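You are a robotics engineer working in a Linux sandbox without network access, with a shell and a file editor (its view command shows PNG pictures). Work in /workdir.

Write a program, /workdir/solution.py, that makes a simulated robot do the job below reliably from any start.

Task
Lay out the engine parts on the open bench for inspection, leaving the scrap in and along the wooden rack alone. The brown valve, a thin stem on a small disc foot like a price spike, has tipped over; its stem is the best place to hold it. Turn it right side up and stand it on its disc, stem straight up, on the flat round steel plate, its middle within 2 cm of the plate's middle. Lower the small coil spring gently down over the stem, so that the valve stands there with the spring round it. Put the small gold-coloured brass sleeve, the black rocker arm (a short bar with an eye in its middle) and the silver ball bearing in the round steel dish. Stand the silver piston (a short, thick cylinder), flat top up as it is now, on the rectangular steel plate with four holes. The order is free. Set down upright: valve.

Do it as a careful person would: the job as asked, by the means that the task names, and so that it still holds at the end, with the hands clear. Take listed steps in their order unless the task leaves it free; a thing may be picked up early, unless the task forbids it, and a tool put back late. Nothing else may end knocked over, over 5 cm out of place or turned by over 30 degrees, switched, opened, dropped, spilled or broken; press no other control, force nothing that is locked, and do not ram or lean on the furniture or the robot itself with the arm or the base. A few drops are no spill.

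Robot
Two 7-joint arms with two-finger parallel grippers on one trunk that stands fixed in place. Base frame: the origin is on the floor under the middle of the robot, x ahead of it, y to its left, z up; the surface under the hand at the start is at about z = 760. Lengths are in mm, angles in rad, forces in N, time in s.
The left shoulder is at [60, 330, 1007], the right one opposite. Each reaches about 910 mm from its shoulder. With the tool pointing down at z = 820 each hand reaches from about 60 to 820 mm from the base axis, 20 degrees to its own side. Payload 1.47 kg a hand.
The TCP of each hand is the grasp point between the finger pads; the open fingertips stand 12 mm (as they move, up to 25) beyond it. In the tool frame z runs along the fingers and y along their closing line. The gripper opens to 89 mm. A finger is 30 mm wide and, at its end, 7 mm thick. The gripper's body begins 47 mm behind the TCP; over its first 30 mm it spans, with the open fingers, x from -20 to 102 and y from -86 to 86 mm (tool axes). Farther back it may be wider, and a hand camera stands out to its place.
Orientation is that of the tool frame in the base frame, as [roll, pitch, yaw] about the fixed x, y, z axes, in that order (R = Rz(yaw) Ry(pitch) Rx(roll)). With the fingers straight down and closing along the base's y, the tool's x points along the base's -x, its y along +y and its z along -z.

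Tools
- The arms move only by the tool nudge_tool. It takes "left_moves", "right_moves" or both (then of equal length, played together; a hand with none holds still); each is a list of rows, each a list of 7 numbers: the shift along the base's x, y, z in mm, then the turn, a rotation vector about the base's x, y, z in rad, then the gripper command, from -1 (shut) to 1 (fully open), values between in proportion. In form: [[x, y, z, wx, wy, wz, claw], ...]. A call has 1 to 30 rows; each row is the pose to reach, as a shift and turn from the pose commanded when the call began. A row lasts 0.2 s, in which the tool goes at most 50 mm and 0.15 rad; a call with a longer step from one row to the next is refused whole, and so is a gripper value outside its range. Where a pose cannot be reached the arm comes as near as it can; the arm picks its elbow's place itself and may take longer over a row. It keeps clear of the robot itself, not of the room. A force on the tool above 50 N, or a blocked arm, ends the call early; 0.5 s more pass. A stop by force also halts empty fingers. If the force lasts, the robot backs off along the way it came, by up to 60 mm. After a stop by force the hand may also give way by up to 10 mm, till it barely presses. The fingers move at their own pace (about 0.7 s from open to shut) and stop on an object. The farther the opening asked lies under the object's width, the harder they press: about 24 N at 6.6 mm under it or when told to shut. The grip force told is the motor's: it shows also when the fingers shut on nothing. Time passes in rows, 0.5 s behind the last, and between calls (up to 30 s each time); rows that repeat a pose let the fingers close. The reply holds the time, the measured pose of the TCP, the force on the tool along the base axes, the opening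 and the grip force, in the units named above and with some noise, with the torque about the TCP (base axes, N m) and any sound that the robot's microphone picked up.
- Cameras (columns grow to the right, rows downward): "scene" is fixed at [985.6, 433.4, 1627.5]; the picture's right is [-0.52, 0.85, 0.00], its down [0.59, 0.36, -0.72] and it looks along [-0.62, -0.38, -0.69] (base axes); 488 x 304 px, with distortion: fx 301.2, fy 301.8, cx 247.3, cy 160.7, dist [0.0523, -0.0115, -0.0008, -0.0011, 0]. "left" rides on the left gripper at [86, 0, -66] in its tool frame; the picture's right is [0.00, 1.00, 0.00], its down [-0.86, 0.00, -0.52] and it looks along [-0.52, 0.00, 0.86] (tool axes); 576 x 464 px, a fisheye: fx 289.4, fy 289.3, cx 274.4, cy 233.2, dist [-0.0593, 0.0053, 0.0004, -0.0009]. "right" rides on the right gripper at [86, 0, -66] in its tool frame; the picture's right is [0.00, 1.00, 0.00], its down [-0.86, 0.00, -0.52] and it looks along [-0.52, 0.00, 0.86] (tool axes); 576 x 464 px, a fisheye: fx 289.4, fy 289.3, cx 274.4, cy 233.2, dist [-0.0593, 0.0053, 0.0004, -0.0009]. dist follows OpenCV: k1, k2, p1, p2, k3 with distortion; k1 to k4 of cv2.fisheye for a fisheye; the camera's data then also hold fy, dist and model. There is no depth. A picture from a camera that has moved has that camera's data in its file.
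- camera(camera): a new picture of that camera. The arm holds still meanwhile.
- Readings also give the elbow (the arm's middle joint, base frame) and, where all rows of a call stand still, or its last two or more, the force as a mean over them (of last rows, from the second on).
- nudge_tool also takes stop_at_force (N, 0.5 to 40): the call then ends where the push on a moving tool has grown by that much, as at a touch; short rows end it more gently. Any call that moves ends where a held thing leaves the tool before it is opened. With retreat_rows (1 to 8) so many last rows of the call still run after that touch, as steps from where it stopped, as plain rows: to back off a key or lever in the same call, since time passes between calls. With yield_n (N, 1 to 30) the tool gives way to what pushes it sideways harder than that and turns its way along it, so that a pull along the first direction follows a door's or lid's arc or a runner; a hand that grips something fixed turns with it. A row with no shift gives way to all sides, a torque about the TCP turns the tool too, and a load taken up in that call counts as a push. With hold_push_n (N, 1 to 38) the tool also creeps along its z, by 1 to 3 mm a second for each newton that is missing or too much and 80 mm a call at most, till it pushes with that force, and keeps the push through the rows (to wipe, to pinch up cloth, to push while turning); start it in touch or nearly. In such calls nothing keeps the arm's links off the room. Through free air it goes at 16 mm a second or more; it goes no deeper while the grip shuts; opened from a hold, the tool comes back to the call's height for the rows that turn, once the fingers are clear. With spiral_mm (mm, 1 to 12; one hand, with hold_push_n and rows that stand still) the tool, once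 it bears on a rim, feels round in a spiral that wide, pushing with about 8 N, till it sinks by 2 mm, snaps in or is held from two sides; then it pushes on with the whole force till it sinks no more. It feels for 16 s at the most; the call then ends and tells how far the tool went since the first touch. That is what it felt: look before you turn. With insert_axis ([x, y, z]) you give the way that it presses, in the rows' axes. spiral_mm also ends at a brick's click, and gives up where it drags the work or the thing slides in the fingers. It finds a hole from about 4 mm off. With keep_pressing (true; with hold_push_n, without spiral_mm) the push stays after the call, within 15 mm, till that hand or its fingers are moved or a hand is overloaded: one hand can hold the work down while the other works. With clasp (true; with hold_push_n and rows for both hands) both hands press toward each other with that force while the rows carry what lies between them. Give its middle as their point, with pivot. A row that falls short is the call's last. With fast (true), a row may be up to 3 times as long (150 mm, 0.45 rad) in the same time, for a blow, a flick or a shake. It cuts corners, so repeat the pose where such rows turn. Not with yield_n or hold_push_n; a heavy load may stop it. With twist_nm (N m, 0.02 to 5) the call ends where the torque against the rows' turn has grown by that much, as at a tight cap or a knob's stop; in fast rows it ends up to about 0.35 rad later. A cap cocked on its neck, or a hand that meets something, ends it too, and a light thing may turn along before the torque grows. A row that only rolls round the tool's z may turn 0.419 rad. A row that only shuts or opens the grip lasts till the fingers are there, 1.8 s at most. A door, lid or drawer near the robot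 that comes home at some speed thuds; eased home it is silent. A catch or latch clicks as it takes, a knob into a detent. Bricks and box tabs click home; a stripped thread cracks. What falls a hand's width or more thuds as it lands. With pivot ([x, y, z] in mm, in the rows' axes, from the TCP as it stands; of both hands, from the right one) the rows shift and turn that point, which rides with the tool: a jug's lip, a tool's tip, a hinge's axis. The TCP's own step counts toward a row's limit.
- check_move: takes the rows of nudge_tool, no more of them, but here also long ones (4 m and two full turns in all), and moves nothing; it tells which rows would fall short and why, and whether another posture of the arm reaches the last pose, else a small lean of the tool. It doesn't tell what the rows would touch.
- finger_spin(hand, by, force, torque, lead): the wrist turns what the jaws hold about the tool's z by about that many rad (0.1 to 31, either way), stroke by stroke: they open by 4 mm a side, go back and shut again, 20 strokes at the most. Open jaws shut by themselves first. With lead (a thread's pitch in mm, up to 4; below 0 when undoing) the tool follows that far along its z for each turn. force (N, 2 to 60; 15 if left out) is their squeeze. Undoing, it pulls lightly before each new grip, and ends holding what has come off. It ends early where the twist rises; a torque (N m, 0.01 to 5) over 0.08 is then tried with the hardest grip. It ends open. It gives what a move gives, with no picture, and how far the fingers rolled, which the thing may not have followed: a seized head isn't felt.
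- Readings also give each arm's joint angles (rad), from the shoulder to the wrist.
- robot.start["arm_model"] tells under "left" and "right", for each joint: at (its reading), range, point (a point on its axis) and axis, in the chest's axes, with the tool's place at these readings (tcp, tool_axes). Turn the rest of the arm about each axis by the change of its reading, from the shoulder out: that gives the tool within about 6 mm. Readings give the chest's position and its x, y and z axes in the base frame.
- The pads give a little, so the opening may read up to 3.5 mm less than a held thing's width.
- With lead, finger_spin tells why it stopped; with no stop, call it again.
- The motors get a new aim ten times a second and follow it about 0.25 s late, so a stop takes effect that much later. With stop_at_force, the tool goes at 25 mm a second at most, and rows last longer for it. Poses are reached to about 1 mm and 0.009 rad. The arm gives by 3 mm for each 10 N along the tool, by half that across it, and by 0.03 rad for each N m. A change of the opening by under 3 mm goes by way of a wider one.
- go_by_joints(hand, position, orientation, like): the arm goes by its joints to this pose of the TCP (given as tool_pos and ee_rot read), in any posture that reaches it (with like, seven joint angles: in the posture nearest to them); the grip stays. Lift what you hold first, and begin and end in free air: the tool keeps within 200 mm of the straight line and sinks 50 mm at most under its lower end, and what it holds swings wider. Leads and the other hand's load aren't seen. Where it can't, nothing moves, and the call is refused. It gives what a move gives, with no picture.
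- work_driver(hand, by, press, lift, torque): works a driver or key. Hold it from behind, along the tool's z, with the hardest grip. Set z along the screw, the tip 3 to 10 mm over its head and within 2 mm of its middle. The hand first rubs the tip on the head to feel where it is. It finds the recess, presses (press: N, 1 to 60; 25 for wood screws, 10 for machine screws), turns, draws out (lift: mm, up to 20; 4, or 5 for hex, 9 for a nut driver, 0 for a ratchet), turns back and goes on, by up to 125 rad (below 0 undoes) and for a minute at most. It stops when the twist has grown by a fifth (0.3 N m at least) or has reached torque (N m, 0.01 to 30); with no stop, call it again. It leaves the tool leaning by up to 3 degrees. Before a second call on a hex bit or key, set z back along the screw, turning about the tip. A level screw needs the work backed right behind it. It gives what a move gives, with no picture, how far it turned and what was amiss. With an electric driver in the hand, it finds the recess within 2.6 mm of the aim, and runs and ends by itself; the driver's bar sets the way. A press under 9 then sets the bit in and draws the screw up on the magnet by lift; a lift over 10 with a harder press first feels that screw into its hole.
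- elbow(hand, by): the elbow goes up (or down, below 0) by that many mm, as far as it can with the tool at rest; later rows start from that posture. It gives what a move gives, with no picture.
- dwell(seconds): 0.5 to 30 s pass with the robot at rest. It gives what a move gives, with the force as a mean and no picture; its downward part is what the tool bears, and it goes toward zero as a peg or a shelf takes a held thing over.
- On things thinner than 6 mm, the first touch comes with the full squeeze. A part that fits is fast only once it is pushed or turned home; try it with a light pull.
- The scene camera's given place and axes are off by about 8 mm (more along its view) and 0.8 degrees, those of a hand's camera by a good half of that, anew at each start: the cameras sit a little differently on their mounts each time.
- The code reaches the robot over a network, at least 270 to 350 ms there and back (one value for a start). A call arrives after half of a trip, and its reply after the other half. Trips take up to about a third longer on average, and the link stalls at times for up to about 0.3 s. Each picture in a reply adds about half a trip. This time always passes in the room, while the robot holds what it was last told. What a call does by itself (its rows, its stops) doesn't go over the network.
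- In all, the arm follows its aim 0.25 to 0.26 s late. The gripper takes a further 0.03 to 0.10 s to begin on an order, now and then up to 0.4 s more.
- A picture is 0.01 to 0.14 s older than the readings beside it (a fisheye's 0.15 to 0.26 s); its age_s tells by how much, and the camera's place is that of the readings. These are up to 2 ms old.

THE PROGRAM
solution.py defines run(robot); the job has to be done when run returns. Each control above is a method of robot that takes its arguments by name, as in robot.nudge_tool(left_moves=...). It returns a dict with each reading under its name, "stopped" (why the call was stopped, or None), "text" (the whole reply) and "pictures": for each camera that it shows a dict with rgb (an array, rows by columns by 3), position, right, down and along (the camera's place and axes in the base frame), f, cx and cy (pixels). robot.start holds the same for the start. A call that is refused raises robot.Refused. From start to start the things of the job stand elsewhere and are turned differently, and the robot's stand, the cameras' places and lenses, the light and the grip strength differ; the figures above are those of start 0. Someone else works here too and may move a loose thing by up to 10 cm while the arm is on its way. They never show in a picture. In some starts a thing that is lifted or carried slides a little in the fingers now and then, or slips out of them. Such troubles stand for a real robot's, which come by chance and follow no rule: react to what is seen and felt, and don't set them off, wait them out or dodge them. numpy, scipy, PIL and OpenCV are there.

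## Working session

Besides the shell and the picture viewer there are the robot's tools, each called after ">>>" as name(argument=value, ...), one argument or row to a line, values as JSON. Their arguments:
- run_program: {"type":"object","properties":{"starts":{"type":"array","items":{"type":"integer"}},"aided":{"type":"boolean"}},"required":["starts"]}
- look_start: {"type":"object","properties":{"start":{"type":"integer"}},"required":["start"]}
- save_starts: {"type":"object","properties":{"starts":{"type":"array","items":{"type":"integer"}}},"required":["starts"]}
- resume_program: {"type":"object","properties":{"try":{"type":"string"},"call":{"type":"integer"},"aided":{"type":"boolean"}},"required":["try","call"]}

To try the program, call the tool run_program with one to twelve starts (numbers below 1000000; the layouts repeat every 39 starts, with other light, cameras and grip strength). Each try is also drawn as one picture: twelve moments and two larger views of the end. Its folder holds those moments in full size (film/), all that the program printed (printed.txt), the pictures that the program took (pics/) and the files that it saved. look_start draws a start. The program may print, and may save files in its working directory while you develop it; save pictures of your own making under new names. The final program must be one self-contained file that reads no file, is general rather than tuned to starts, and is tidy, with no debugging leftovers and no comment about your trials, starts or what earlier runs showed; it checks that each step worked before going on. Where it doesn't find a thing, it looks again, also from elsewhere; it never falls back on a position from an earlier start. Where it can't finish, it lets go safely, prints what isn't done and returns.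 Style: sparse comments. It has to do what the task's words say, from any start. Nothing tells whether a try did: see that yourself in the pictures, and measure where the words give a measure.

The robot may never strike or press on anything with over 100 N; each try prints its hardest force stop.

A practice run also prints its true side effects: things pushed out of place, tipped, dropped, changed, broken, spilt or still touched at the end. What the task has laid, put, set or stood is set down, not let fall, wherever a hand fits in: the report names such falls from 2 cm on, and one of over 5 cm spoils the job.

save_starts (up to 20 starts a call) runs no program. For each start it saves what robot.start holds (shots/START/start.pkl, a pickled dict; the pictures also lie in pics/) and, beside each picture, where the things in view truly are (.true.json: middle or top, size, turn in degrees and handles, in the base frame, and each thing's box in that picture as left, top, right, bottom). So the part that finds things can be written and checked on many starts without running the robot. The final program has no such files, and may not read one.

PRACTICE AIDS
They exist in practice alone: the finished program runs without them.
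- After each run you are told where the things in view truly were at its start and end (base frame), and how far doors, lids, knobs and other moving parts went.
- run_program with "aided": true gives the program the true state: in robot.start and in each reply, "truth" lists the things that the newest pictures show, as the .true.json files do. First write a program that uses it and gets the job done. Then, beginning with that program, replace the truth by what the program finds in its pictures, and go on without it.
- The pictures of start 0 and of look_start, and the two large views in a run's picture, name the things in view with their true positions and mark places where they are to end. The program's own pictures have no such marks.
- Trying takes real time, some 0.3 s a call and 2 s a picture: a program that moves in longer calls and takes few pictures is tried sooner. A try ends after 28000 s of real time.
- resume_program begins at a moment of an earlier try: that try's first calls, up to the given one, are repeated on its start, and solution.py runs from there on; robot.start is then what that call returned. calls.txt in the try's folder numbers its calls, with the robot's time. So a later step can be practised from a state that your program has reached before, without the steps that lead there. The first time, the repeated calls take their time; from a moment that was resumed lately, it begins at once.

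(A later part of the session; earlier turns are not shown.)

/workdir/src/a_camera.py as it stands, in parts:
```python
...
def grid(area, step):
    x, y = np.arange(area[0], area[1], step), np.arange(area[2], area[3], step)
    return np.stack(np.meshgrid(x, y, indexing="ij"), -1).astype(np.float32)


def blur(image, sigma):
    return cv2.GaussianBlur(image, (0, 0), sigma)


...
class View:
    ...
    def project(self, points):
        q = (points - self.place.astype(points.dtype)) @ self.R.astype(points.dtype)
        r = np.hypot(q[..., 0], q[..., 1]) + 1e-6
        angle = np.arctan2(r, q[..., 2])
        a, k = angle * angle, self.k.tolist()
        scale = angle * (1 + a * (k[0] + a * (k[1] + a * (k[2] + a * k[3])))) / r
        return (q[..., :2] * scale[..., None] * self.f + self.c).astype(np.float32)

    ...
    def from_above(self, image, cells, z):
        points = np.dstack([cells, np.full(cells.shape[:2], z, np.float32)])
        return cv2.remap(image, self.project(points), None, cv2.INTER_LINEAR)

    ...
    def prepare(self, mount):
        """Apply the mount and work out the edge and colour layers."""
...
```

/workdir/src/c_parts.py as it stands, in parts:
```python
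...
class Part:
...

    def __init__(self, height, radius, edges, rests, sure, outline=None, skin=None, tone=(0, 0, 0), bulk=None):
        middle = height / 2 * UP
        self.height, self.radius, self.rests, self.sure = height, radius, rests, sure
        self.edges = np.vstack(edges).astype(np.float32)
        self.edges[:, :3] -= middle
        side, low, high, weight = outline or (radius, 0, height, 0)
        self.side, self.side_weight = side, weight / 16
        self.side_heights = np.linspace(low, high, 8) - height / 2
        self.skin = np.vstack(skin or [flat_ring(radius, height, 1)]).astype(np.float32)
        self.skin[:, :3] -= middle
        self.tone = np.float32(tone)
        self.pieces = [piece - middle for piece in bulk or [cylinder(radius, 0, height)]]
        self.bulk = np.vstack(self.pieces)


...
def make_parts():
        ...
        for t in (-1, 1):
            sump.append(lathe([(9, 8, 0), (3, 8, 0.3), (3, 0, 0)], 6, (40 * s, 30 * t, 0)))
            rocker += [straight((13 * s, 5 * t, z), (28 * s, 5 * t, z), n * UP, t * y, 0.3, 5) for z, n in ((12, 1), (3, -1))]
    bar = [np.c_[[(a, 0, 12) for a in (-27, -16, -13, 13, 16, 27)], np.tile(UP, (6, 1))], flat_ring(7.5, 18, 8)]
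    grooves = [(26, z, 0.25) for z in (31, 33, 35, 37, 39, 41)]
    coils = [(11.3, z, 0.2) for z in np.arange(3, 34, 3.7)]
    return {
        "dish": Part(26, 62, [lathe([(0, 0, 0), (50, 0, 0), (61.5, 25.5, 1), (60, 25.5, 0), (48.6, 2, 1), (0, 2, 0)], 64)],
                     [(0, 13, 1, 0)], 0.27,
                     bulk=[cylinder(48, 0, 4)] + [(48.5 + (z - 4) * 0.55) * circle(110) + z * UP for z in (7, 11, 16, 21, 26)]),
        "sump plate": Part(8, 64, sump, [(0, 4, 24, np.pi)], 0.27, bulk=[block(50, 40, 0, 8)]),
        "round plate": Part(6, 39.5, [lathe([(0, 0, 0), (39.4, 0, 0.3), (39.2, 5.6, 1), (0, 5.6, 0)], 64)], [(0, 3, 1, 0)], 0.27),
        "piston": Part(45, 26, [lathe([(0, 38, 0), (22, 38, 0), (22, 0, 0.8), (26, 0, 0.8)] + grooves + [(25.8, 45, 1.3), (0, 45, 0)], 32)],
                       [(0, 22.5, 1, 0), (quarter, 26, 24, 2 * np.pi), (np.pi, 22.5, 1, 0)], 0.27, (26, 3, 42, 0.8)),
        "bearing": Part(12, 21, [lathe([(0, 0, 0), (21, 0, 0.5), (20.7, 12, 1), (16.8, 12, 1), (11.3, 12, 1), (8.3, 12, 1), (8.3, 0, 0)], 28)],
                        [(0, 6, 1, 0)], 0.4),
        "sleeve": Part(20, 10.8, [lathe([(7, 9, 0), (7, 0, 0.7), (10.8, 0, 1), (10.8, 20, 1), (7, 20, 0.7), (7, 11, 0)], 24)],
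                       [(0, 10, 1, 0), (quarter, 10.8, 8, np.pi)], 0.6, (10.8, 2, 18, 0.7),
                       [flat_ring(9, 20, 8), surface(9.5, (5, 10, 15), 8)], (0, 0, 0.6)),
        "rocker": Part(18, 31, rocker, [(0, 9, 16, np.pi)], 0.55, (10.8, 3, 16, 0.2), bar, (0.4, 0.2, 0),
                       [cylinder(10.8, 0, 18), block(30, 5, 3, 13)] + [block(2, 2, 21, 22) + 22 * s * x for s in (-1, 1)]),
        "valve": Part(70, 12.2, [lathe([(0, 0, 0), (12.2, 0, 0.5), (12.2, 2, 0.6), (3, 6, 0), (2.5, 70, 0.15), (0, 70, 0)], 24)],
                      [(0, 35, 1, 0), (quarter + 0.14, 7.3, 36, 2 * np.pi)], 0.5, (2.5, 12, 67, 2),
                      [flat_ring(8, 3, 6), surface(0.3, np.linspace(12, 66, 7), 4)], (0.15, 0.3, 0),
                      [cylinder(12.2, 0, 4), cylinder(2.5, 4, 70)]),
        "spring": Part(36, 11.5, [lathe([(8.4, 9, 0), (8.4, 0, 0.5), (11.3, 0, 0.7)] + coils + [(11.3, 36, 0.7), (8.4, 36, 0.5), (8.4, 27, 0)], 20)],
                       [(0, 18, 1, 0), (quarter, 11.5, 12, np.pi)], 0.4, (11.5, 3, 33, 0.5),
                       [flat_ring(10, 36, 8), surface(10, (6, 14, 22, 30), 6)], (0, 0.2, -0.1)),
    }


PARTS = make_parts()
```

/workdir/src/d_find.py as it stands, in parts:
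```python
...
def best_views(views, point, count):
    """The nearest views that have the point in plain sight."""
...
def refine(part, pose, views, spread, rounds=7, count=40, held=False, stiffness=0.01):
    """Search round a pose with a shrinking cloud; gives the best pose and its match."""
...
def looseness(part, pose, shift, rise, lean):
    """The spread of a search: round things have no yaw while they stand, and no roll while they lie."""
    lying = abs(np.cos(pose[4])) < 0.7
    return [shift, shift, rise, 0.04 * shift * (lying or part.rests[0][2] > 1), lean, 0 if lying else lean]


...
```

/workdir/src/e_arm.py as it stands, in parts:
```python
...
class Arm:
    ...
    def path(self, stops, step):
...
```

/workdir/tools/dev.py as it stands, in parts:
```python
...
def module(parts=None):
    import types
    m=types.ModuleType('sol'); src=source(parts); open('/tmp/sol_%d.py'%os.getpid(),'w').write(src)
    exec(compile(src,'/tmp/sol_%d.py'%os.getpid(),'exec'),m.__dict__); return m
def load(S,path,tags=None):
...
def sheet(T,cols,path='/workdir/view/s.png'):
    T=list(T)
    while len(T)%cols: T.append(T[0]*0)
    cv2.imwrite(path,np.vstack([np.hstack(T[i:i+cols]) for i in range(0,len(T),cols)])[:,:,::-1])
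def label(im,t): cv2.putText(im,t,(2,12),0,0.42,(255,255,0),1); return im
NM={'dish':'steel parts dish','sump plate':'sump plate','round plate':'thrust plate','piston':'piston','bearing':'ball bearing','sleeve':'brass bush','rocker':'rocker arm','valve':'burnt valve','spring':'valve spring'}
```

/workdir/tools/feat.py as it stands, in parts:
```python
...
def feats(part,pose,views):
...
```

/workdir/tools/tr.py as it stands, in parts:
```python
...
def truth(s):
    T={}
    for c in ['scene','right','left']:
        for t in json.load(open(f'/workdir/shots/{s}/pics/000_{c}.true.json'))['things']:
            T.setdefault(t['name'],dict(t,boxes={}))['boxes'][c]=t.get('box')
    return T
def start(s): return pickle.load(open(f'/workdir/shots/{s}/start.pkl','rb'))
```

```bash
cd /workdir; cp /tmp/feat.pkl feat.pkl; cat > tools/fa.py <<'E'
import pickle, numpy as np
np.set_printoptions(precision=2,suppress=True,linewidth=200)
R=pickle.load(open('feat.pkl','rb'))
print('edge low halo_e halo_d halo_w halo_g halo_ad halo_aw halo_ag in_e in_d in_w in_g')
for n in dict.fromkeys(r[1] for r in R):
    print('==',n)
    ranks={}
    for r in R:
        if r[1]==n and r[4]==1: ranks.setdefault(r[0],(r[2],r[3]))
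    print(' ranks',ranks)
    for ri in sorted({r[2] for r in R if r[1]==n}):
        P=np.array([np.r_[r[6],r[7]] for r in R if r[1]==n and r[2]==ri and r[4]==1])
        N=np.array([np.r_[r[6],r[7]] for r in R if r[1]==n and r[2]==ri and r[4]==0])
        N=N[np.argsort(-N[:,0])[:40]]
        if len(P): print(ri,'P',len(P),P.mean(0)); print('   sd ',P.std(0))
        print(ri,'N   ',N.mean(0)); print('   sd ',N.std(0))
E
python3 tools/fa.py
```

```text
edge low halo_e halo_d halo_w halo_g halo_ad halo_aw halo_ag in_e in_d in_w in_g
== dish
 ranks {58: (0, 0), 47: (0, 0), 43: (0, 0), 41: (0, 0), 63: (0, 0), 61: (0, 0), 60: (0, 0), 59: (0, 0), 57: (0, 0), 56: (0, 0), 54: (0, 0), 53: (0, 0), 50: (0, 0), 46: (0, 0), 40: (0, 0), 39: (0, 0)}
0 P 16 [ 0.56  0.57  0.5   0.27  0.16 -0.05 -0.01  0.24  0.09  0.04  0.3   0.01  0.07  0.02]
   sd  [0.02 0.02 0.03 0.02 0.07 0.04 0.02 0.02 0.01 0.01 0.01 0.05 0.04 0.01]
0 N    [ 0.21  0.21  0.06  0.26  0.06 -0.07 -0.05  0.23  0.17  0.08  0.36  0.22  0.18  0.12]
   sd  [0.04 0.04 0.04 0.07 0.18 0.09 0.04 0.11 0.07 0.03 0.06 0.17 0.18 0.17]
== sump plate
 ranks {58: (0, 0), 47: (0, 0), 43: (0, 0), 41: (0, 0), 63: (0, 0), 61: (0, 0), 60: (0, 0), 59: (0, 0), 57: (0, 0), 56: (0, 0), 54: (0, 0), 53: (0, 0), 50: (0, 0), 46: (0, 0), 40: (0, 0), 39: (0, 0)}
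0 P 16 [ 0.59  0.6   0.53  0.25  0.05 -0.06 -0.    0.15  0.14  0.06  0.23 -0.12  0.03  0.01]
   sd  [0.03 0.03 0.04 0.02 0.05 0.07 0.03 0.02 0.03 0.01 0.01 0.04 0.03 0.01]
0 N    [ 0.27  0.27  0.07  0.29  0.02 -0.04 -0.02  0.25  0.21  0.09  0.37  0.11  0.2   0.2 ]
   sd  [0.02 0.02 0.05 0.06 0.1  0.05 0.02 0.08 0.07 0.04 0.09 0.25 0.35 0.22]
== round plate
 ranks {58: (0, 0), 47: (0, 1), 43: (0, 0), 41: (0, 1), 63: (0, 0), 61: (0, 0), 60: (0, 2), 59: (0, 1), 57: (0, 0), 56: (0, 0), 54: (0, 2), 53: (0, 1), 50: (0, 1), 46: (0, 1), 40: (0, 0), 39: (0, 0)}
0 P 16 [ 0.52  0.52  0.45  0.29 -0.08  0.02  0.02  0.16  0.12  0.06  0.22 -0.13  0.1  -0.  ]
   sd  [0.03 0.03 0.04 0.02 0.07 0.07 0.04 0.03 0.02 0.02 0.01 0.07 0.03 0.01]
0 N    [0.43 0.43 0.28 0.37 0.17 0.12 0.11 0.24 0.29 0.2  0.46 0.46 0.59 0.44]
   sd  [0.05 0.05 0.06 0.08 0.12 0.12 0.09 0.1  0.15 0.12 0.03 0.1  0.19 0.24]
== piston
 ranks {58: (1, 2), 47: (1, 4), 43: (1, 8), 41: (2, 0), 63: (0, 0), 61: (0, 0), 60: (0, 0), 59: (0, 0), 57: (0, 0), 56: (0, 0), 54: (0, 0), 53: (0, 0), 50: (0, 0), 46: (0, 0), 40: (0, 0), 39: (0, 0)}
0 P 12 [ 0.38  0.38  0.2   0.25  0.11 -0.03  0.01  0.19  0.12  0.05  0.34 -0.03  0.04  0.02]
   sd  [0.04 0.04 0.03 0.02 0.05 0.07 0.02 0.03 0.04 0.01 0.02 0.07 0.04 0.01]
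0 N    [0.29 0.3  0.11 0.38 0.21 0.22 0.17 0.28 0.35 0.24 0.44 0.31 0.46 0.45]
   sd  [0.02 0.03 0.04 0.1  0.13 0.15 0.12 0.1  0.18 0.13 0.04 0.11 0.44 0.26]
1 P 3 [ 0.34  0.34  0.25  0.26  0.09 -0.05 -0.01  0.19  0.09  0.03  0.44 -0.13  0.04  0.04]
   sd  [0.09 0.09 0.08 0.02 0.   0.04 0.01 0.03 0.03 0.01 0.01 0.09 0.04 0.01]
1 N    [0.29 0.28 0.09 0.43 0.21 0.15 0.12 0.33 0.43 0.24 0.43 0.24 0.34 0.41]
   sd  [0.04 0.04 0.05 0.05 0.13 0.18 0.13 0.06 0.15 0.15 0.06 0.16 0.59 0.31]
2 P 1 [ 0.56  0.56  0.48  0.2   0.11 -0.03 -0.02  0.13  0.04  0.02  0.48  0.25  0.1   0.06]
   sd  [0. 0. 0. 0. 0. 0. 0. 0. 0. 0. 0. 0. 0. 0.]
2 N    [0.32 0.32 0.16 0.41 0.26 0.27 0.22 0.32 0.42 0.31 0.43 0.35 0.69 0.54]
   sd  [0.04 0.04 0.05 0.06 0.09 0.12 0.09 0.07 0.11 0.1  0.02 0.07 0.22 0.19]
== bearing
 ranks {58: (0, 0), 47: (0, 0), 43: (0, 0), 41: (0, 0), 63: (0, 0), 61: (0, 0), 60: (0, 0), 59: (0, 0), 57: (0, 0), 56: (0, 0), 54: (0, 0), 53: (0, 0), 50: (0, 0), 46: (0, 0), 40: (0, 0), 39: (0, 0)}
0 P 16 [ 0.67  0.68  0.61  0.28  0.1  -0.03 -0.01  0.14  0.06  0.02  0.66  0.21  0.07  0.02]
   sd  [0.03 0.02 0.03 0.02 0.07 0.03 0.01 0.04 0.01 0.01 0.02 0.06 0.03 0.01]
0 N    [ 0.44  0.44  0.27  0.29  0.01 -0.09 -0.01  0.2   0.18  0.05  0.57  0.15 -0.18  0.12]
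   sd  [0.12 0.12 0.15 0.1  0.08 0.14 0.05 0.1  0.1  0.02 0.1  0.15 0.53 0.08]
== sleeve
 ranks {58: (1, 0), 47: (0, 0), 43: (1, 0), 41: (1, 0), 63: (0, 0), 61: (0, 0), 60: (0, 0), 59: (0, 0), 57: (0, 0), 56: (0, 0), 54: (0, 0), 53: (0, 0), 50: (0, 0), 46: (0, 0), 40: (0, 0), 39: (0, 0)}
0 P 13 [ 0.96  0.64  0.5   0.29  0.01 -0.02 -0.01  0.13  0.08  0.04  0.71  0.43  0.65  0.52]
   sd  [0.03 0.03 0.05 0.03 0.08 0.07 0.04 0.05 0.03 0.02 0.02 0.08 0.01 0.02]
0 N    [0.55 0.21 0.05 0.5  0.3  0.17 0.34 0.36 0.57 0.4  0.5  0.35 0.11 0.56]
   sd  [0.04 0.17 0.16 0.07 0.12 0.46 0.22 0.06 0.22 0.22 0.13 0.2  0.78 0.29]
1 P 3 [ 0.8   0.46  0.39  0.27  0.07 -0.11 -0.03  0.12  0.12  0.04  0.63  0.28  0.57  0.49]
   sd  [0.04 0.03 0.04 0.01 0.02 0.07 0.01 0.01 0.07 0.01 0.02 0.04 0.05 0.  ]
1 N    [ 0.58  0.17 -0.03  0.47  0.35  0.3   0.44  0.38  0.63  0.48  0.48  0.45  0.38  0.69]
   sd  [0.04 0.04 0.05 0.05 0.07 0.42 0.08 0.05 0.09 0.07 0.08 0.07 0.7  0.05]
== rocker
 ranks {58: (0, 5), 47: (0, 1), 43: (0, 2), 41: (0, 1), 63: (0, 10), 61: (0, 0), 60: (0, 2), 59: (0, 10), 57: (0, 5), 56: (0, 2), 54: (0, 3), 53: (0, 9), 50: (0, 6), 46: (0, 2), 40: (0, 2), 39: (0, 3)}
0 P 16 [ 0.77  0.48  0.39  0.27  0.02 -0.05 -0.01  0.16  0.07  0.02  0.54  0.59  0.31  0.05]
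   sd  [0.05 0.02 0.02 0.02 0.09 0.04 0.02 0.04 0.02 0.01 0.02 0.06 0.03 0.01]
0 N    [ 0.71  0.32  0.05  0.6   0.19  0.43 -0.06  0.38  0.66  0.15  0.68  0.47  0.89 -0.12]
   sd  [0.04 0.04 0.05 0.05 0.09 0.1  0.03 0.06 0.13 0.03 0.06 0.12 0.16 0.08]
== valve
 ranks {58: (1, 8), 47: (1, 8), 43: (1, 8), 41: (1, 7), 63: (0, 4), 61: (0, 5), 60: (0, 5), 59: (0, 4), 57: (0, 5), 56: (0, 6), 54: (0, 6), 53: (0, 4), 50: (0, 5), 46: (0, 5), 40: (0, 8), 39: (0, 6)}
0 P 12 [ 0.77  0.56  0.37  0.2  -0.05 -0.08 -0.03  0.12  0.11  0.04  0.57  0.35  0.36  0.09]
   sd  [0.02 0.02 0.03 0.02 0.03 0.02 0.01 0.02 0.01 0.01 0.01 0.04 0.01 0.01]
0 N    [ 0.4   0.13 -0.08  0.45  0.21  0.29  0.01  0.35  0.52  0.15  0.55  0.4   0.67  0.01]
   sd  [0.04 0.06 0.11 0.1  0.17 0.25 0.19 0.14 0.25 0.16 0.11 0.14 0.22 0.28]
1 P 4 [ 0.72  0.57  0.48  0.27 -0.01 -0.04 -0.02  0.13  0.05  0.02  0.55  0.22  0.37  0.09]
   sd  [0.01 0.01 0.01 0.02 0.04 0.01 0.01 0.03 0.01 0.   0.01 0.12 0.02 0.01]
1 N    [ 0.9   0.55  0.16  0.52  0.23  0.27 -0.06  0.35  0.66  0.13  0.74  0.45  0.73 -0.08]
   sd  [0.02 0.02 0.09 0.04 0.08 0.07 0.02 0.06 0.03 0.02 0.02 0.11 0.12 0.05]
== spring
 ranks {58: (1, 7), 47: (1, 10), 43: (1, 7), 41: (1, 4), 63: (0, 0), 61: (0, 0), 60: (0, 0), 59: (0, 0), 57: (0, 0), 56: (0, 1), 54: (0, 2), 53: (0, 0), 50: (0, 1), 46: (0, 0), 40: (0, 0), 39: (0, 0)}
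0 P 12 [ 0.46  0.4   0.21  0.23  0.06 -0.06 -0.02  0.12  0.08  0.03  0.51  0.32  0.37  0.11]
   sd  [0.03 0.03 0.04 0.02 0.05 0.04 0.01 0.03 0.02 0.01 0.03 0.06 0.03 0.02]
0 N    [ 0.45  0.33  0.17  0.42  0.07  0.02 -0.02  0.24  0.31  0.06  0.67  0.28  0.6   0.02]
   sd  [0.06 0.12 0.15 0.11 0.08 0.07 0.03 0.09 0.25 0.03 0.02 0.09 0.34 0.24]
1 P 4 [ 0.42  0.35  0.26  0.26  0.04 -0.08 -0.03  0.11  0.08  0.03  0.47  0.34  0.33  0.1 ]
   sd  [0.02 0.02 0.03 0.01 0.02 0.02 0.01 0.01 0.02 0.01 0.02 0.03 0.02 0.01]
1 N    [ 0.47  0.28  0.01  0.49  0.11  0.12 -0.03  0.31  0.6   0.11  0.7   0.22  0.81 -0.14]
   sd  [0.02 0.02 0.06 0.04 0.03 0.12 0.01 0.05 0.04 0.03 0.02 0.05 0.07 0.02]
```

View /workdir/start0/pics/000_scene.png

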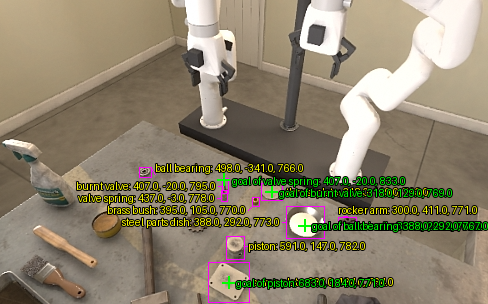

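```bash
cd /workdir; cat > tools/fa2.py <<'E'
import pickle, numpy as np
np.set_printoptions(precision=2,suppress=True,linewidth=200)
R=pickle.load(open('feat.pkl','rb'))
SIG={'dish':(.53,.3,0,.07,.02),'sump plate':(.56,.23,-.12,.03,.01),'round plate':(.48,.22,-.13,.1,0),'piston':(.3,.38,0,.05,.03),'bearing':(.64,.66,.21,.07,.02),
'sleeve':(.52,.69,.38,.63,.52),'rocker':(.43,.54,.59,.31,.05),'valve':(.48,.56,.3,.36,.09),'spring':(.3,.5,.33,.36,.11)}
def verdict(n,F):
    s=SIG[n]; z=(F[9:13]-s[1:])/[.14,.3,.14,.08]
    return min((F[0]+F[1])/2/s[0],1.2)-0.3*np.log1p((z*z).sum())-1.5*max(F[2]-.33,0)
for n in SIG:
    P=[];N=[];A=[]
    for s in {r[0] for r in R}:
        rr=[(verdict(n,r[7]),r) for r in R if r[0]==s and r[1]==n]
        p=[v for v,r in rr if r[4]==1]; P.append(max(p) if p else -9)
        v,r=max([(v,r) for v,r in rr if r[4]==0],key=lambda e:e[0]); N.append((v,s,r[2],r[5][:2].round()))
        a=[(v,s,r[2],r[5][:2].round()) for v,r in rr if r[4]==-1]; A.append(max(a,key=lambda e:e[0])+(max(a,key=lambda e:e[0])[0]-P[-1],) if a else (-9,0,0,0,-9))
    N.sort(key=lambda e:-e[0]); A.sort(key=lambda e:-e[-1])
    print(n,'P',np.sort(P)[:5],'\n   N',[(round(float(v),2),s,ri,p.tolist()) for v,s,ri,p in N[:3]],'\n   alt',[(round(float(v),2),s,ri,round(float(d),2)) for v,s,ri,p,d in A[:3]])
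E
python3 tools/fa2.py
```

```text
dish P [0.91 0.93 0.93 0.93 0.94] 
   N [(0.15, 50, 0, [457.0, 99.0]), (0.14, 61, 0, [280.0, 50.0]), (0.14, 56, 0, [301.0, -18.0])] 
   alt [(-9.0, 0, 0, -9.0), (-9.0, 0, 0, -9.0), (-9.0, 0, 0, -9.0)]
sump plate P [0.85 0.91 0.91 0.93 0.93] 
   N [(0.29, 50, 0, [304.0, 50.0]), (0.27, 54, 0, [303.0, -135.0]), (0.25, 56, 0, [303.0, -19.0])] 
   alt [(0.22, 63, 0, -0.91), (-9.0, 0, 0, -9.0), (-9.0, 0, 0, -9.0)]
round plate P [0.82 0.88 0.91 0.92 0.94] 
   N [(0.3, 40, 0, [509.0, 80.0]), (0.27, 61, 0, [498.0, 123.0]), (0.27, 41, 0, [475.0, 229.0])] 
   alt [(0.18, 50, 0, -0.77), (-9.0, 0, 0, -9.0), (-9.0, 0, 0, -9.0)]
piston P [0.45 0.56 0.76 0.87 0.87] 
   N [(0.6, 61, 0, [480.0, -286.0]), (0.59, 54, 0, [340.0, -377.0]), (0.55, 39, 0, [498.0, -337.0])] 
   alt [(0.87, 39, 2, 0.11), (0.62, 54, 2, 0.05), (0.92, 53, 2, 0.01)]
bearing P [0.92 0.93 0.93 0.95 0.95] 
   N [(-0.09, 56, 0, [395.0, -27.0]), (-0.12, 61, 0, [275.0, -196.0]), (-0.14, 50, 0, [371.0, -331.0])] 
   alt [(-9.0, 0, 0, -9.0), (-9.0, 0, 0, -9.0), (-9.0, 0, 0, -9.0)]
sleeve P [0.48 0.69 0.79 0.9  0.93] 
   N [(-0.39, 59, 0, [416.0, -278.0]), (-0.41, 53, 1, [716.0, -275.0]), (-0.44, 58, 1, [771.0, -336.0])] 
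   alt [(0.24, 41, 0, -0.24), (0.68, 46, 1, -0.27), (0.75, 63, 1, -0.27)]
rocker P [0.88 0.89 0.9  0.92 0.93] 
   N [(0.2, 39, 0, [697.0, -109.0]), (0.14, 57, 0, [696.0, -109.0]), (0.13, 50, 0, [534.0, 470.0])] 
   alt [(-9.0, 0, 0, -9.0), (-9.0, 0, 0, -9.0), (-9.0, 0, 0, -9.0)]
valve P [0.89 0.91 0.92 0.93 0.93] 
   N [(0.49, 59, 1, [809.0, -39.0]), (0.48, 61, 1, [810.0, 10.0]), (0.44, 57, 1, [810.0, 11.0])] 
   alt [(-0.2, 47, 0, -1.24), (-9.0, 0, 0, -9.0), (-9.0, 0, 0, -9.0)]
spring P [0.65 0.85 0.89 0.91 0.91] 
   N [(0.4, 54, 0, [350.0, -249.0]), (0.39, 39, 0, [868.0, 65.0]), (0.38, 60, 0, [528.0, 60.0])] 
   alt [(-9.0, 0, 0, -9.0), (-9.0, 0, 0, -9.0), (-9.0, 0, 0, -9.0)]
```

```bash
cd /workdir; cat > tools/t12.py <<'E'
import sys; sys.path.insert(0,'/workdir/tools')
from dev import *
S=module('abcd'); C=pickle.load(open('mounts2.pkl','rb'))
T=[]
for f in ['runs/007_start39/log.pkl','runs/007_start54/log.pkl','runs/008_start41/log.pkl','runs/008_start43/log.pkl']:
    f=[k for k in C if k.endswith(f)][0]
    V=load(S,f)
    for v in V: v.prepare(C[f][v.hand])
    sv=[v for v in V if v.tag=='survey']; c=np.array(sv[-1].truth['piston']['centre'],float)
    vs=S.best_views(sv,c,4)+[v for v in V if v.tag in('hover piston','at piston')][:2]
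    for v in vs:
        u=v.project(c); s=45*v.f[0]/np.linalg.norm(v.place-c)
        M=np.array([[100/s,0,100-u[0]*100/s],[0,100/s,100-u[1]*100/s]])
        T.append(label(cv2.warpAffine(v.rgb,M,(200,200),flags=cv2.INTER_CUBIC),v.tag))
sheet(T,6)
E
python3 tools/t12.py
```

```text
(no output)
```

View /workdir/view/s.png

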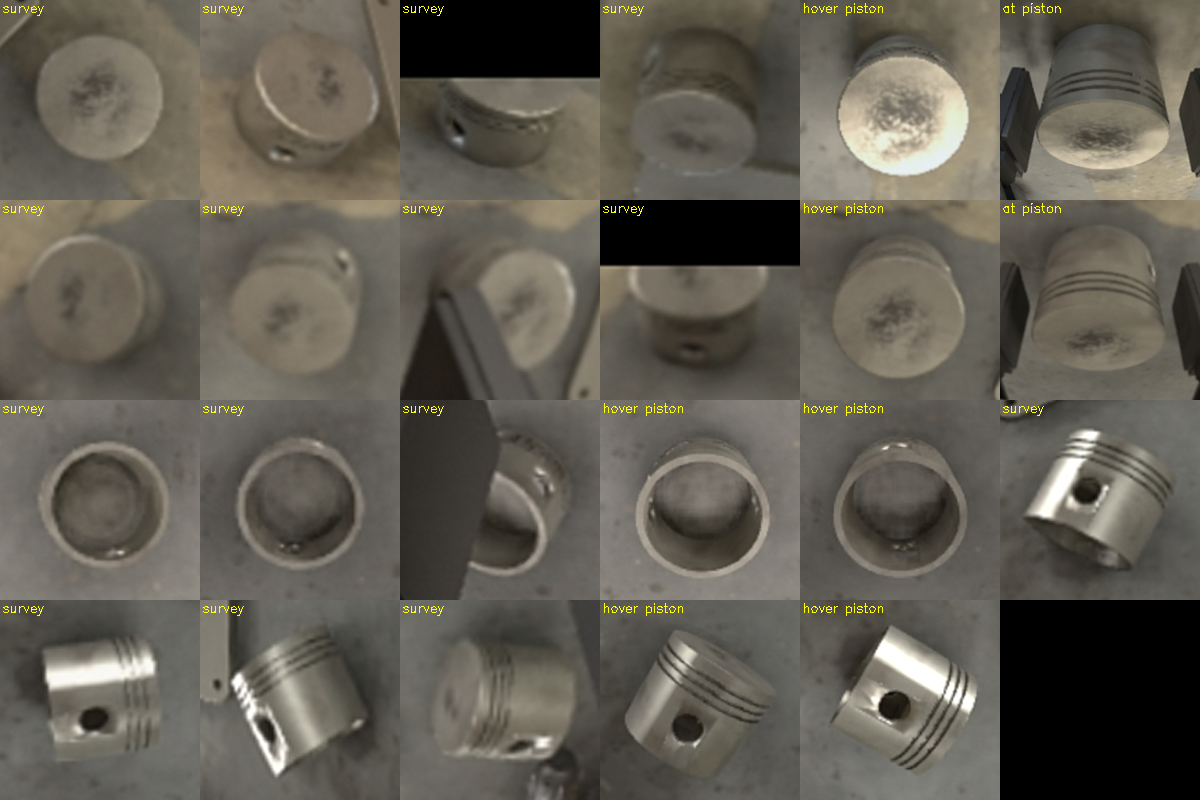

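```bash
cd /workdir; cat tools/mess.py tools/proxy.py; sed -n 1,200p tools/collect.py; ls shots | tr '\n' ' '; ls shots/0 shots/0/pics; python3 -c "
import json;print(json.load(open('shots/0/pics/000_scene.true.json')))" | cut -c1-1500
```

```text
GRIP={'valve':(5,40,70),'spring':(23,12,36),'sleeve':(22,4,20),'piston':(52,14,45),'rocker':(22,2,18)}
def mess(P,arms,names,seed):
    rng=np.random.default_rng(seed)
    def park(a):
        if a.pose[2]<950: a.move(a.shifted([0,0,960-a.pose[2]]))
        a.swing(np.array([260,470*a.side,1080,2.6*a.side,0,0]))
    for a in arms: park(a)
    for n in names:
        w,tip,H=GRIP[n]; P.camera(camera='scene'); t=P.T[NM[n]]; c=np.array(t['centre'])
        others=[(np.array(u['centre'][:2]),max(u['size'][:2])/2,u['foot_top_z'][1]) for m,u in P.T.items() if 'size' in u and m!=NM[n]]+[(np.array([590,-60.]),75,770)]
        a=min(arms,key=lambda a:np.linalg.norm(c[:2]-a.shoulder[:2]))
        if t['tilt']>10: continue
        ys=[np.radians(t['yaw'])+np.pi/2*(n=='rocker')*0] if n=='rocker' else np.arange(0,np.pi,0.2)
        y=max(ys,key=lambda y:min(np.linalg.norm(c[:2]+sg*np.array([-np.sin(y),np.cos(y)])*(w/2+15)-o)-r for o,r,_ in others for sg in(1,-1)))
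        mid=a.bearing(c)+a.side*2.6; y=mid+wrap(y-mid,np.pi); z=t['foot_top_z'][0]+tip+tip_depth(w)
        g=np.array([c[0],c[1],z,y,0,0])
        if a.posture(g) is None: continue
        best=None
        for k in range(400):
            p=a.unwound(np.array([rng.uniform(330,620),rng.uniform(-330,330),760+48,rng.uniform(0,6.28),1.25,0]))
            back=np.array([np.cos(p[3]),np.sin(p[3])])
            cl=min([np.linalg.norm(p[:2]-back*40-o)-r-35 for o,r,_ in others]+[np.linalg.norm(p[:2]+back*d-o)-r-70 for o,r,top in others for d in(0,60,120,200) if top>775])
            if cl>0 and a.posture(p) is not None and abs(p[3]-y)<2.5 and (best is None or cl>best[0]): best=(min(cl,25),p)
        if best is None: continue
        p=best[1]
        try:
            a.swing(g+[0,0,960-z,0,0,0]); a.move(g+[0,0,70,0,0,0],opening=w+18); P.camera(camera=a.hand); a.move(g,guard=8); P.camera(camera=a.hand)
            if np.linalg.norm(c-P.T[NM[n]]['centre'])>4: park(a); continue
            a.move(g,opening=0); a.move(g+[0,0,160,0,0,0]); a.swing(p+[0,0,170,0,0,0]); a.move(p+[0,0,20,0,0,0])
            a.move(p+[0,0,-25,0,0,0],guard=3,step=4); a.move(a.pose,opening=w+25); a.move(a.shifted([0,0,60]),step=15)
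        except Trouble as e: P.say('mess',n,e)
        a.move(a.pose,opening=89); park(a); P.camera(camera='scene'); P.say('mess',n,P.T[NM[n]])
import pickle, sys, time, traceback
NM={'dish':'steel parts dish','sump plate':'sump plate','round plate':'thrust plate','piston':'piston','bearing':'ball bearing','sleeve':'brass bush','rocker':'rocker arm','valve':'burnt valve','spring':'valve spring'}
class Proxy:
    def __init__(s,robot):
        s.r=robot; s.Refused=robot.Refused; s.start=robot.start; s.tag='start'; s.log=[]; s.T={}; s.last=robot.start; s.out=open('notes.txt','w'); s.keep(robot.start); s.tag=''; s.hook=None
    def say(s,*a): print('%6.1f'%s.last['t'],*a,file=s.out,flush=True)
    def keep(s,rep):
        for t in rep.get('truth',[]): s.T[t['name']]=t
        if 'left_opening' in rep: s.last=rep
        r=dict(rep)
        if 'pictures' in r: r['pictures']={h:{k:v for k,v in p.items() if k!='rgb'} for h,p in r['pictures'].items()}
        s.log.append((s.tag,r))
    def __getattr__(s,name):
        f=getattr(s.r,name)
        def call(**kw):
            if s.hook: kw=s.hook(name,kw) or kw
            try: rep=f(**kw)
            except s.Refused as e: s.say('REFUSED',name,e); raise
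            s.keep(rep)
            odd=[l for l in rep['text'].split('\n') if ('out of reach' in l or 'sound' in l or 'blocked' in l)]
            if name!='check_move' and (odd or (rep.get('stopped') and 'as was asked' not in rep['stopped'])): s.say('  !',name,rep.get('stopped'),odd)
            return rep
        return call
    def save(s): pickle.dump(s.log,open('log.pkl','wb'))
def run(robot):
    P=Proxy(robot); L,R=arms=[Arm(P,'left'),Arm(P,'right')]
    mess(P,arms,['valve','piston','spring','sleeve'],int(abs(robot.start['left_tool_pos'][0])*10))
    SV={L:[(380,130,1000,.3,.2),(330,400,990,1.2,.3),(500,440,990,2.1,.4),(700,360,990,3.1,.5),(740,120,990,2.9,.5),(540,170,990,2.4,.5)],
       R:[(380,-360,1000,-.7,.3),(330,-100,990,-.6,.3),(480,-40,990,-1.6,.4),(660,-140,990,-2.9,.5),(540,-340,990,-2.6,.5),(380,-300,990,-3.4,.5)]}
    for a in arms:
        for p in SV[a]:
            try: a.swing(np.r_[p,0.])
            except Trouble as e: P.say(p,e); continue
            P.say(a.hand,p,np.round(a.measured()[0]-p[:3],1),a.reading[a.hand+'_joint angles']); P.tag='survey'; P.camera(camera=a.hand); P.tag=''
        a.swing(np.array([260,470*a.side,1080,2.6*a.side,0,0]))
    for a in arms:
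        for n in ('valve','piston','spring','sleeve'):
            c=np.array(P.T[NM[n]]['centre'])
            if min(arms,key=lambda a:np.linalg.norm(c[:2]-a.shoulder[:2])) is not a or c[2]<750: continue
            try:
                for k,dy in enumerate((2.2,3.8)):
                    y=a.bearing(c)+a.side*dy; g=np.array([c[0]+30*np.cos(y),c[1]+30*np.sin(y),885,y,0,0])
                    if k==0: a.swing(g+[0,0,75,0,0,0])
                    a.move(g); P.tag='hover '+NM[n]; P.camera(camera=a.hand); P.tag=''
            except Trouble as e: P.say(n,e)
            a.move(a.shifted([0,0,75]))
        a.swing(np.array([260,470*a.side,1080,2.6*a.side,0,0]))
    P.save()
0 1 10 11 12 13 14 15 16 17 18 19 2 20 21 22 23 24 25 26 27 28 29 3 30 31 32 33 34 35 36 37 38 39 4 5 6 7 8 9 shots/0:
pics
start.pkl

shots/0/pics:
000_left.json
000_left.png
000_left.true.json
000_right.json
000_right.png
000_right.true.json
000_scene.json
000_scene.png
000_scene.true.json
{'time_s': 0.0, 'things': [{'name': 'burnt valve', 'centre': [407.0, -20.0, 795.0], 'size': [25.0, 24.0, 70.0], 'yaw': -90.0, 'tilt': 0, 'foot_top_z': [760.0, 830.0], 'box': [222, 178, 228, 193]}, {'name': 'thrust plate', 'centre': [318.0, 129.0, 763.0], 'size': [80.0, 78.0, 6.0], 'yaw': 82.0, 'tilt': 0, 'foot_top_z': [760.0, 766.0], 'box': [261, 183, 282, 200]}, {'name': 'valve spring', 'centre': [437.0, -3.0, 778.0], 'size': [23.0, 23.0, 36.0], 'yaw': -43.0, 'tilt': 0, 'foot_top_z': [760.0, 796.0], 'box': [221, 190, 227, 201]}, {'name': 'brass bush', 'centre': [395.0, 105.0, 770.0], 'size': [22.0, 22.0, 20.0], 'yaw': 103.0, 'tilt': 0, 'foot_top_z': [760.0, 780.0], 'box': [252, 197, 259, 206]}, {'name': 'steel parts dish', 'centre': [388.0, 292.0, 773.0], 'size': [124.0, 121.0, 26.0], 'yaw': 72.0, 'tilt': 0, 'foot_top_z':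 [760.0, 786.0], 'box': [286, 206, 324, 238]}, {'name': 'rocker arm', 'centre': [300.0, 411.0, 771.0], 'size': [60.0, 22.0, 22.0], 'yaw': -44.0, 'tilt': 0, 'foot_top_z': [760.0, 782.0], 'box': [338, 217, 356, 224]}, {'name': 'piston', 'centre': [591.0, 147.0, 782.0], 'size': [53.0, 53.0, 45.0], 'yaw': -111.0, 'tilt': 0, 'foot_top_z': [760.0, 805.0], 'box': [226, 236, 244, 259]}, {'name': 'sump plate', 'centre': [683.0, 184.0, 764.0], 'size': [100.0, 80.0, 8.0], 'yaw': 93.0, 'tilt': 0, 'foot_top_z': [760.0, 768.0], 'box': [208, 262, 249, 302]}, {'name': 'ball bearing', 'centre': [498.0, -341.0, 766.0], 'size': [42.0, 42.0, 12.0], 'yaw': 83.0, 'tilt': 0, 'foot
```

```bash
cd /workdir; cat runs/008_start41/printed.txt | head -30; cat runs/008_start41/notes.txt | head -40; python3 - <<'E'
import pickle,numpy as np
s=pickle.load(open('shots/0/start.pkl','rb'))
print(s.keys())
m=s['arm_model']['left']
for k,v in m.items(): print(k,v)
E
```

```text
  36.8 mess valve {'name': 'burnt valve', 'centre': [316.0, -115.0, 768.0], 'size': [25.0, 24.0, 70.0], 'yaw': 86.0, 'tilt': 98, 'foot_top_z': [747.0, 788.0]}
  50.9 REFUSED go_by_joints it found no way there; nothing moved
  57.2   ! nudge_tool None ['left hand out of reach, approached as far as the arm can: row 1 (row 1: the arm would meet the other arm; short by 37.0 mm and 0.0 rad)']
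  57.2 mess piston the left arm was held up
  63.2 mess piston {'name': 'piston', 'centre': [371.0, -299.0, 782.0], 'size': [53.0, 53.0, 45.0], 'yaw': 154.0, 'tilt': 180, 'foot_top_z': [760.0, 805.0]}
  97.6 mess spring {'name': 'valve spring', 'centre': [590.0, -307.0, 771.0], 'size': [23.0, 23.0, 36.0], 'yaw': -156.0, 'tilt': 90, 'foot_top_z': [756.0, 786.0]}
 131.2 mess sleeve {'name': 'brass bush', 'centre': [620.0, 315.0, 771.0], 'size': [22.0, 22.0, 20.0], 'yaw': -17.0, 'tilt': 90, 'foot_top_z': [755.0, 787.0]}
 134.2 left (380, 130, 1000, 0.3, 0.2) [-0.4 -0.3 -0.4] [0.459, -0.216, 0.016, 2.157, 0.143, 1.347, -2.407]
 136.8 left (330, 400, 990, 1.2, 0.3) [-0.1  0.3  0. ] [-0.454, -0.503, 0.017, 2.428, 0.218, 1.44, -2.433]
 139.2 left (500, 440, 990, 2.1, 0.4) [ 0.   0.4 -0.1] [-0.436, -0.106, 0.01, 2.14, 0.449, 1.11, -1.672]
 142.3 left (700, 360, 990, 3.1, 0.5) [ 0.7  0.1 -0.2] [-0.035, 0.248, -0.023, 1.855, 0.103, 0.545, -0.171]
 144.1 left (740, 120, 990, 2.9, 0.5) [ 0.4 -0.1  0. ] [0.276, 0.487, 0.038, 1.506, -0.087, 0.653, 0.117]
 146.7 left (540, 170, 990, 2.4, 0.5) [-0.2  0.   0.4] [0.257, -0.161, 0.009, 2.313, 0.412, 0.581, -0.777]
 152.0 right (380, -360, 1000, -0.7, 0.3) [ 0.1 -0.1 -0.5] [-0.162, -0.304, -0.033, 2.231, 0.134, 1.48, -2.663]
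 154.4 right (330, -100, 990, -0.6, 0.3) [-0.5  0.6 -0.5] [0.532, -0.311, 0.003, 2.292, 0.283, 1.302, -2.1]
 156.8 right (480, -40, 990, -1.6, 0.4) [ 0.2  0.2 -0.2] [0.447, -0.016, 0.03, 2.072, 0.44, 0.934, -1.304]
 159.9 right (660, -140, 990, -2.9, 0.5) [ 0.7 -0.4 -0.2] [0.356, 0.211, -0.045, 1.906, -0.051, 0.529, 0.113]
 162.6 right (540, -340, 990, -2.6, 0.5) [-0.4 -0.1  0.4] [-0.089, -0.227, -0.024, 2.361, 0.494, 0.658, -0.995]
 165.8 right (380, -300, 990, -3.4, 0.5) [-0.4 -0.1  0. ] [0.19, -0.927, 0.017, 2.857, -0.291, 0.78, 0.627]
dict_keys(['stopped', 'text', 't', 'left_tool_pos', 'left_ee_rot', 'left_wrist_force', 'left_ft_torque', 'left_opening', 'left_grip_force', 'left_joint angles', 'left_elbow', 'right_tool_pos', 'right_ee_rot', 'right_wrist_force', 'right_ft_torque', 'right_opening', 'right_grip_force', 'right_joint angles', 'right_elbow', 'chest position', 'chest axes', 'pictures', 'arm_model'])
at [0.88837, -0.59708, -0.13561, 1.7174, -0.0843, 2.01586, -2.40192]
range [[-3.05433, 3.05433], [-2.02458, 2.05949], [-3.05433, 3.05433], [-0.05236, 3.15905], [-3.05433, 3.05433], [-1.65806, 3.10669], [-3.05433, 3.05433]]
point [[60.0, 330.0, 0.0], [60.0, 330.0, 0.0], [-43.9, 457.8, 242.3], [-11.2, 428.9, 271.6], [197.0, 247.7, 488.6], [197.0, 247.7, 488.6], [253.1, 196.5, 391.6]]
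axis [[0.0, 0.0, -1.0], [0.7761, 0.6306, 0.0], [0.3545, -0.4363, -0.827], [0.6985, 0.7116, -0.076], [-0.6667, 0.6086, -0.4303], [0.6741, 0.7386, 0.0001], [0.0002, -0.0003, 1.0]]
slides [False, False, False, False, False, False, False]
tcp [253.1, 196.6, 241.8]
tool_axes [[-1.0, 0.0002, 0.0002], [0.0002, 1.0, 0.0003], [-0.0002, 0.0003, -1.0]]
```

```bash
cd /workdir; python3 - <<'E'
import re
p='src/c_parts.py'; s=open(p).read()
s=s.replace("def __init__(self, height, radius, edges, rests, sure, outline=None","def __init__(self, height, radius, edges, rests, look, outline=None")
s=s.replace("self.height, self.radius, self.rests, self.sure = height, radius, rests, sure","self.height, self.radius, self.rests, self.look = height, radius, rests, np.array(look)")
s=s.replace("[(0, 13, 1, 0)], 0.27,","[(0, 13, 1, 0)], (0.53, 0.3, 0, 0.07, 0.02),")
s=s.replace("[(0, 4, 24, np.pi)], 0.27,","[(0, 4, 24, np.pi)], (0.56, 0.23, -0.12, 0.03, 0.01),")
s=s.replace("[(0, 3, 1, 0)], 0.27)","[(0, 3, 1, 0)], (0.48, 0.22, -0.13, 0.1, 0))")
s=s.replace("(np.pi, 22.5, 1, 0)], 0.27,","(np.pi, 22.5, 1, 0)], (0.3, 0.38, 0, 0.05, 0.03),")
s=s.replace("[(0, 6, 1, 0)], 0.4)","[(0, 6, 1, 0)], (0.64, 0.66, 0.21, 0.07, 0.02))")
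s=s.replace("(quarter, 10.8, 8, np.pi)], 0.6,","(quarter, 10.8, 8, np.pi)], (0.52, 0.69, 0.38, 0.63, 0.52),")
s=s.replace("[(0, 9, 16, np.pi)], 0.55,","[(0, 9, 16, np.pi)], (0.43, 0.54, 0.59, 0.31, 0.05),")
s=s.replace("2 * np.pi)], 0.5, (2.5,","2 * np.pi)], (0.48, 0.56, 0.3, 0.36, 0.09), (2.5,")
s=s.replace("(quarter, 11.5, 12, np.pi)], 0.4,","(quarter, 11.5, 12, np.pi)], (0.3, 0.5, 0.33, 0.36, 0.11),")
open(p,'w').write(s)
E
cat > tools/feat2.py <<'E'
import sys; sys.path.insert(0,'/workdir/tools')
from dev import *
import feat
S=feat.S; C=feat.C
def tpose(n,t,near=None):
    c=np.array(t['centre'],float)
    if t['tilt']>8: return None
    p=S.PARTS[n]; c[2]=t['foot_top_z'][0]+p.height/2
    return np.r_[c,np.radians(t['yaw']) if p.rests[0][2]>1 else 0,0,0]
def one(f):
    s=int(f.split('start')[1].split('/')[0]); V=load(S,f,lambda t:t.split(' ')[0] in('hover','at','goal','near','placed')); out=[]; rng=np.random.default_rng(s)
    inv={v:k for k,v in NM.items()}
    GO={'piston':'sump plate','valve':'round plate','spring':'valve','bearing':'dish','rocker':'dish','sleeve':'dish'}
    for v in V:
        v.prepare(C[f][v.hand]); kind,name=v.tag.split(' ',1); n=inv[name]
        if kind in('goal','near'): n=GO[n]
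        p=S.PARTS[n]; t=tpose(n,v.truth[NM[n]])
        if t is None: continue
        for lab,sh in((1,3),(0,70)):
            a=rng.uniform(0,6.28); st=t+np.r_[sh*np.cos(a),sh*np.sin(a),0,0,0,0]
            pose,sc=S.refine(p,st,[v],S.looseness(p,st,4,0,0)); F=feat.feats(p,pose,[v])
            if F is not None: out.append((s,kind,n,lab,pose-t,sc,F))
    return out
if __name__=='__main__':
    from multiprocessing import Pool
    cv2.setNumThreads(1)
    with Pool(2) as P: R=sum(P.map(one,[f for f in C if '007_' in f],1),[])
    pickle.dump(R,open('feat2.pkl','wb'))
    np.set_printoptions(precision=2,suppress=True,linewidth=200)
    for n in S.PARTS:
        for k in('hover','at','goal','near','placed'):
            P=[r for r in R if r[1]==k and r[2]==n and r[3]==1]; N=[r for r in R if r[1]==k and r[2]==n and r[3]==0]
            if not P: continue
            e=np.sort([np.linalg.norm(r[4][:2]) for r in P]); F=np.array([r[6] for r in P]); sc=np.sort([r[5] for r in P])
            print('%-11s %-6s'%(n,k),len(P),'err',e[[len(e)//2,-1]].round(1),'sc',sc[[0,len(e)//2]],'neg',np.sort([r[5] for r in N])[-2:],'F',np.median(F,0)[[0,1,2,9,10,11,12]])
E
export OMP_NUM_THREADS=1 OPENBLAS_NUM_THREADS=1; time python3 tools/feat2.py 2>&1 | grep -v Warn
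```

```text
dish        goal   34 err [1.1 1.9] sc [0.54 0.61] neg [0.05 0.06] F [0.61 0.48 0.18 0.28 0.02 0.04 0.01]
dish        near   34 err [1.  2.2] sc [0.47 0.56] neg [0.15 0.18] F [0.58 0.41 0.19 0.29 0.09 0.05 0.02]
sump plate  goal   11 err [1.  1.6] sc [0.59 0.72] neg [0.19 0.23] F [ 0.72  0.66  0.21  0.21 -0.1   0.04  0.01]
sump plate  near   11 err [1.2 1.9] sc [0.45 0.47] neg [0.24 0.27] F [0.49 0.21 0.21 0.29 0.02 0.02 0.  ]
round plate goal   12 err [1.5 1.7] sc [0.48 0.58] neg [0.13 0.17] F [ 0.57  0.46  0.25  0.17 -0.07  0.06 -0.02]
round plate near   12 err [1.  1.4] sc [0.53 0.59] neg [0.16 0.21] F [ 0.6   0.45  0.23  0.27 -0.02  0.07 -0.01]
piston      hover  12 err [1.1 2.5] sc [0.36 0.45] neg [0.11 0.15] F [ 0.44  0.2   0.19  0.28 -0.15  0.06  0.01]
piston      at     12 err [1.1 1.9] sc [0.32 0.42] neg [0.12 0.14] F [0.41 0.19 0.22 0.33 0.01 0.01 0.  ]
piston      placed 11 err [1.2 2.5] sc [0.28 0.37] neg [0.08 0.11] F [ 0.37  0.14  0.21  0.31 -0.14  0.06  0.01]
bearing     hover  15 err [1.  1.6] sc [0.65 0.76] neg [0.06 0.06] F [0.76 0.69 0.22 0.58 0.24 0.09 0.02]
bearing     at     15 err [0.9 1.7] sc [0.65 0.77] neg [0.09 0.12] F [0.77 0.66 0.24 0.55 0.1  0.06 0.02]
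bearing     placed 11 err [1.2 1.8] sc [0.72 0.78] neg [0.09 0.1 ] F [ 0.78  0.71  0.36  0.62 -0.06 -0.01 -0.02]
sleeve      hover  15 err [1.  1.5] sc [0.97 1.06] neg [0.11 0.12] F [0.72 0.63 0.2  0.68 0.36 0.65 0.5 ]
sleeve      at     15 err [1.1 1.8] sc [0.98 1.02] neg [0.21 0.21] F [0.69 0.51 0.25 0.54 0.41 0.64 0.54]
sleeve      placed 11 err [0.9 1.1] sc [0.87 0.94] neg [0.09 0.1 ] F [0.6  0.38 0.39 0.6  0.36 0.66 0.53]
rocker      hover  13 err [1.2 2.2] sc [0.84 0.87] neg [0.44 0.59] F [0.59 0.44 0.23 0.44 0.57 0.35 0.06]
rocker      at     13 err [2.8 7.1] sc [0.59 0.7 ] neg [0.19 0.24] F [0.51 0.33 0.26 0.46 0.45 0.27 0.05]
rocker      placed 12 err [1.3 1.7] sc [0.74 0.81] neg [0.19 0.27] F [0.5  0.32 0.3  0.44 0.62 0.33 0.05]
valve       hover  12 err [1.  1.7] sc [0.77 0.85] neg [0.21 0.41] F [0.61 0.42 0.15 0.5  0.42 0.46 0.13]
valve       at     12 err [1.  1.5] sc [0.62 0.95] neg [0.11 0.15] F [0.72 0.55 0.22 0.52 0.48 0.45 0.13]
valve       goal   10 err [1.2 1.9] sc [0.72 0.75] neg [0.23 0.25] F [0.58 0.4  0.2  0.49 0.28 0.37 0.09]
valve       near   10 err [ 7.6 12.8] sc [0.21 0.31] neg [0.2  0.27] F [ 0.12 -0.16  0.37  0.5   0.28  0.23  0.07]
valve       placed 12 err [1.1 1.8] sc [0.69 0.91] neg [0.14 0.29] F [0.66 0.47 0.16 0.55 0.41 0.4  0.11]
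spring      hover  19 err [0.9 1.8] sc [0.5  0.54] neg [0.08 0.08] F [0.47 0.25 0.17 0.52 0.29 0.39 0.13]
spring      at     19 err [1.  2.2] sc [0.49 0.54] neg [0.09 0.1 ] F [0.48 0.33 0.2  0.59 0.26 0.32 0.1 ]
spring      placed 10 err [1.  1.7] sc [0.37 0.43] neg [0.1  0.11] F [0.36 0.19 0.26 0.49 0.19 0.33 0.09]
real	1m9.693s
user	2m1.898s
sys	0m10.294s
```

```bash
cd /workdir; cat > tools/t13.py <<'E'
import sys; sys.path.insert(0,'/workdir/tools')
from dev import *
S=module('abcd'); C=pickle.load(open('mounts2.pkl','rb'))
np_=np
def odd(v):
    busy=S.blur(np.linalg.norm(v.edges[0],axis=-1),2.0)
    return np.maximum((busy-.42)/.15,np.linalg.norm(v.tones*[1.2,.8,1.5],axis=-1)/.25-2.2).clip(-1,1).astype('f4')
def clutter(V,step=5):
    cells=S.grid(S.AREA,step); masks=[odd(v) for v in V]; H=np.zeros(cells.shape[:2],'f4'); alive=np.ones(H.shape,bool)
    for h in (5,15,25,35,45,60,80,100,130):
        pts=np.dstack([cells,np.full(H.shape,760+h,'f4')]); tot=0.05; mass=0.05
        for v,m in zip(V,masks):
            px=v.project(pts); w=(cv2.remap(v.blocked,px,None,0)>9e3)*(300/np.linalg.norm(pts-v.place,axis=-1))**2
            tot=tot+w*cv2.remap(m,px,None,1); mass=mass+w
        occ=(tot/mass>0.3)&alive; H[occ]=h+10
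        if h>5: alive=cv2.dilate(occ.astype('u1'),np.ones((5,5)))>0
    return H
T=[]
for f in sys.argv[1:]:
    f=[k for k in C if k.endswith(f+'/log.pkl')][0]
    V=load(S,f,lambda t:t=='survey')
    for v in V: v.prepare(C[f][v.hand])
    t=time.time(); H=clutter(V); print(time.time()-t)
    cells=S.grid(S.AREA,1.25); best=np.full(cells.shape[:2],1e9); im=np.zeros(cells.shape[:2]+(3,),'u1')
    for v in V:
        d=np.linalg.norm(cells-v.place[:2],axis=-1)+1e9*(v.from_above(v.valid.astype('f4'),cells,760)<.99)
        m=d<best; im[m]=v.from_above(v.rgb,cells,760)[m]; best=np.minimum(best,d)
    h=cv2.applyColorMap(cv2.resize((H*1.8).astype('u1'),im.shape[1::-1],interpolation=0),cv2.COLORMAP_TURBO)[:,:,::-1]
    T+=[im,h]
sheet(T,2)
E
python3 tools/t13.py start39 start54
```

```text
0.9871270656585693
0.9802732467651367
```

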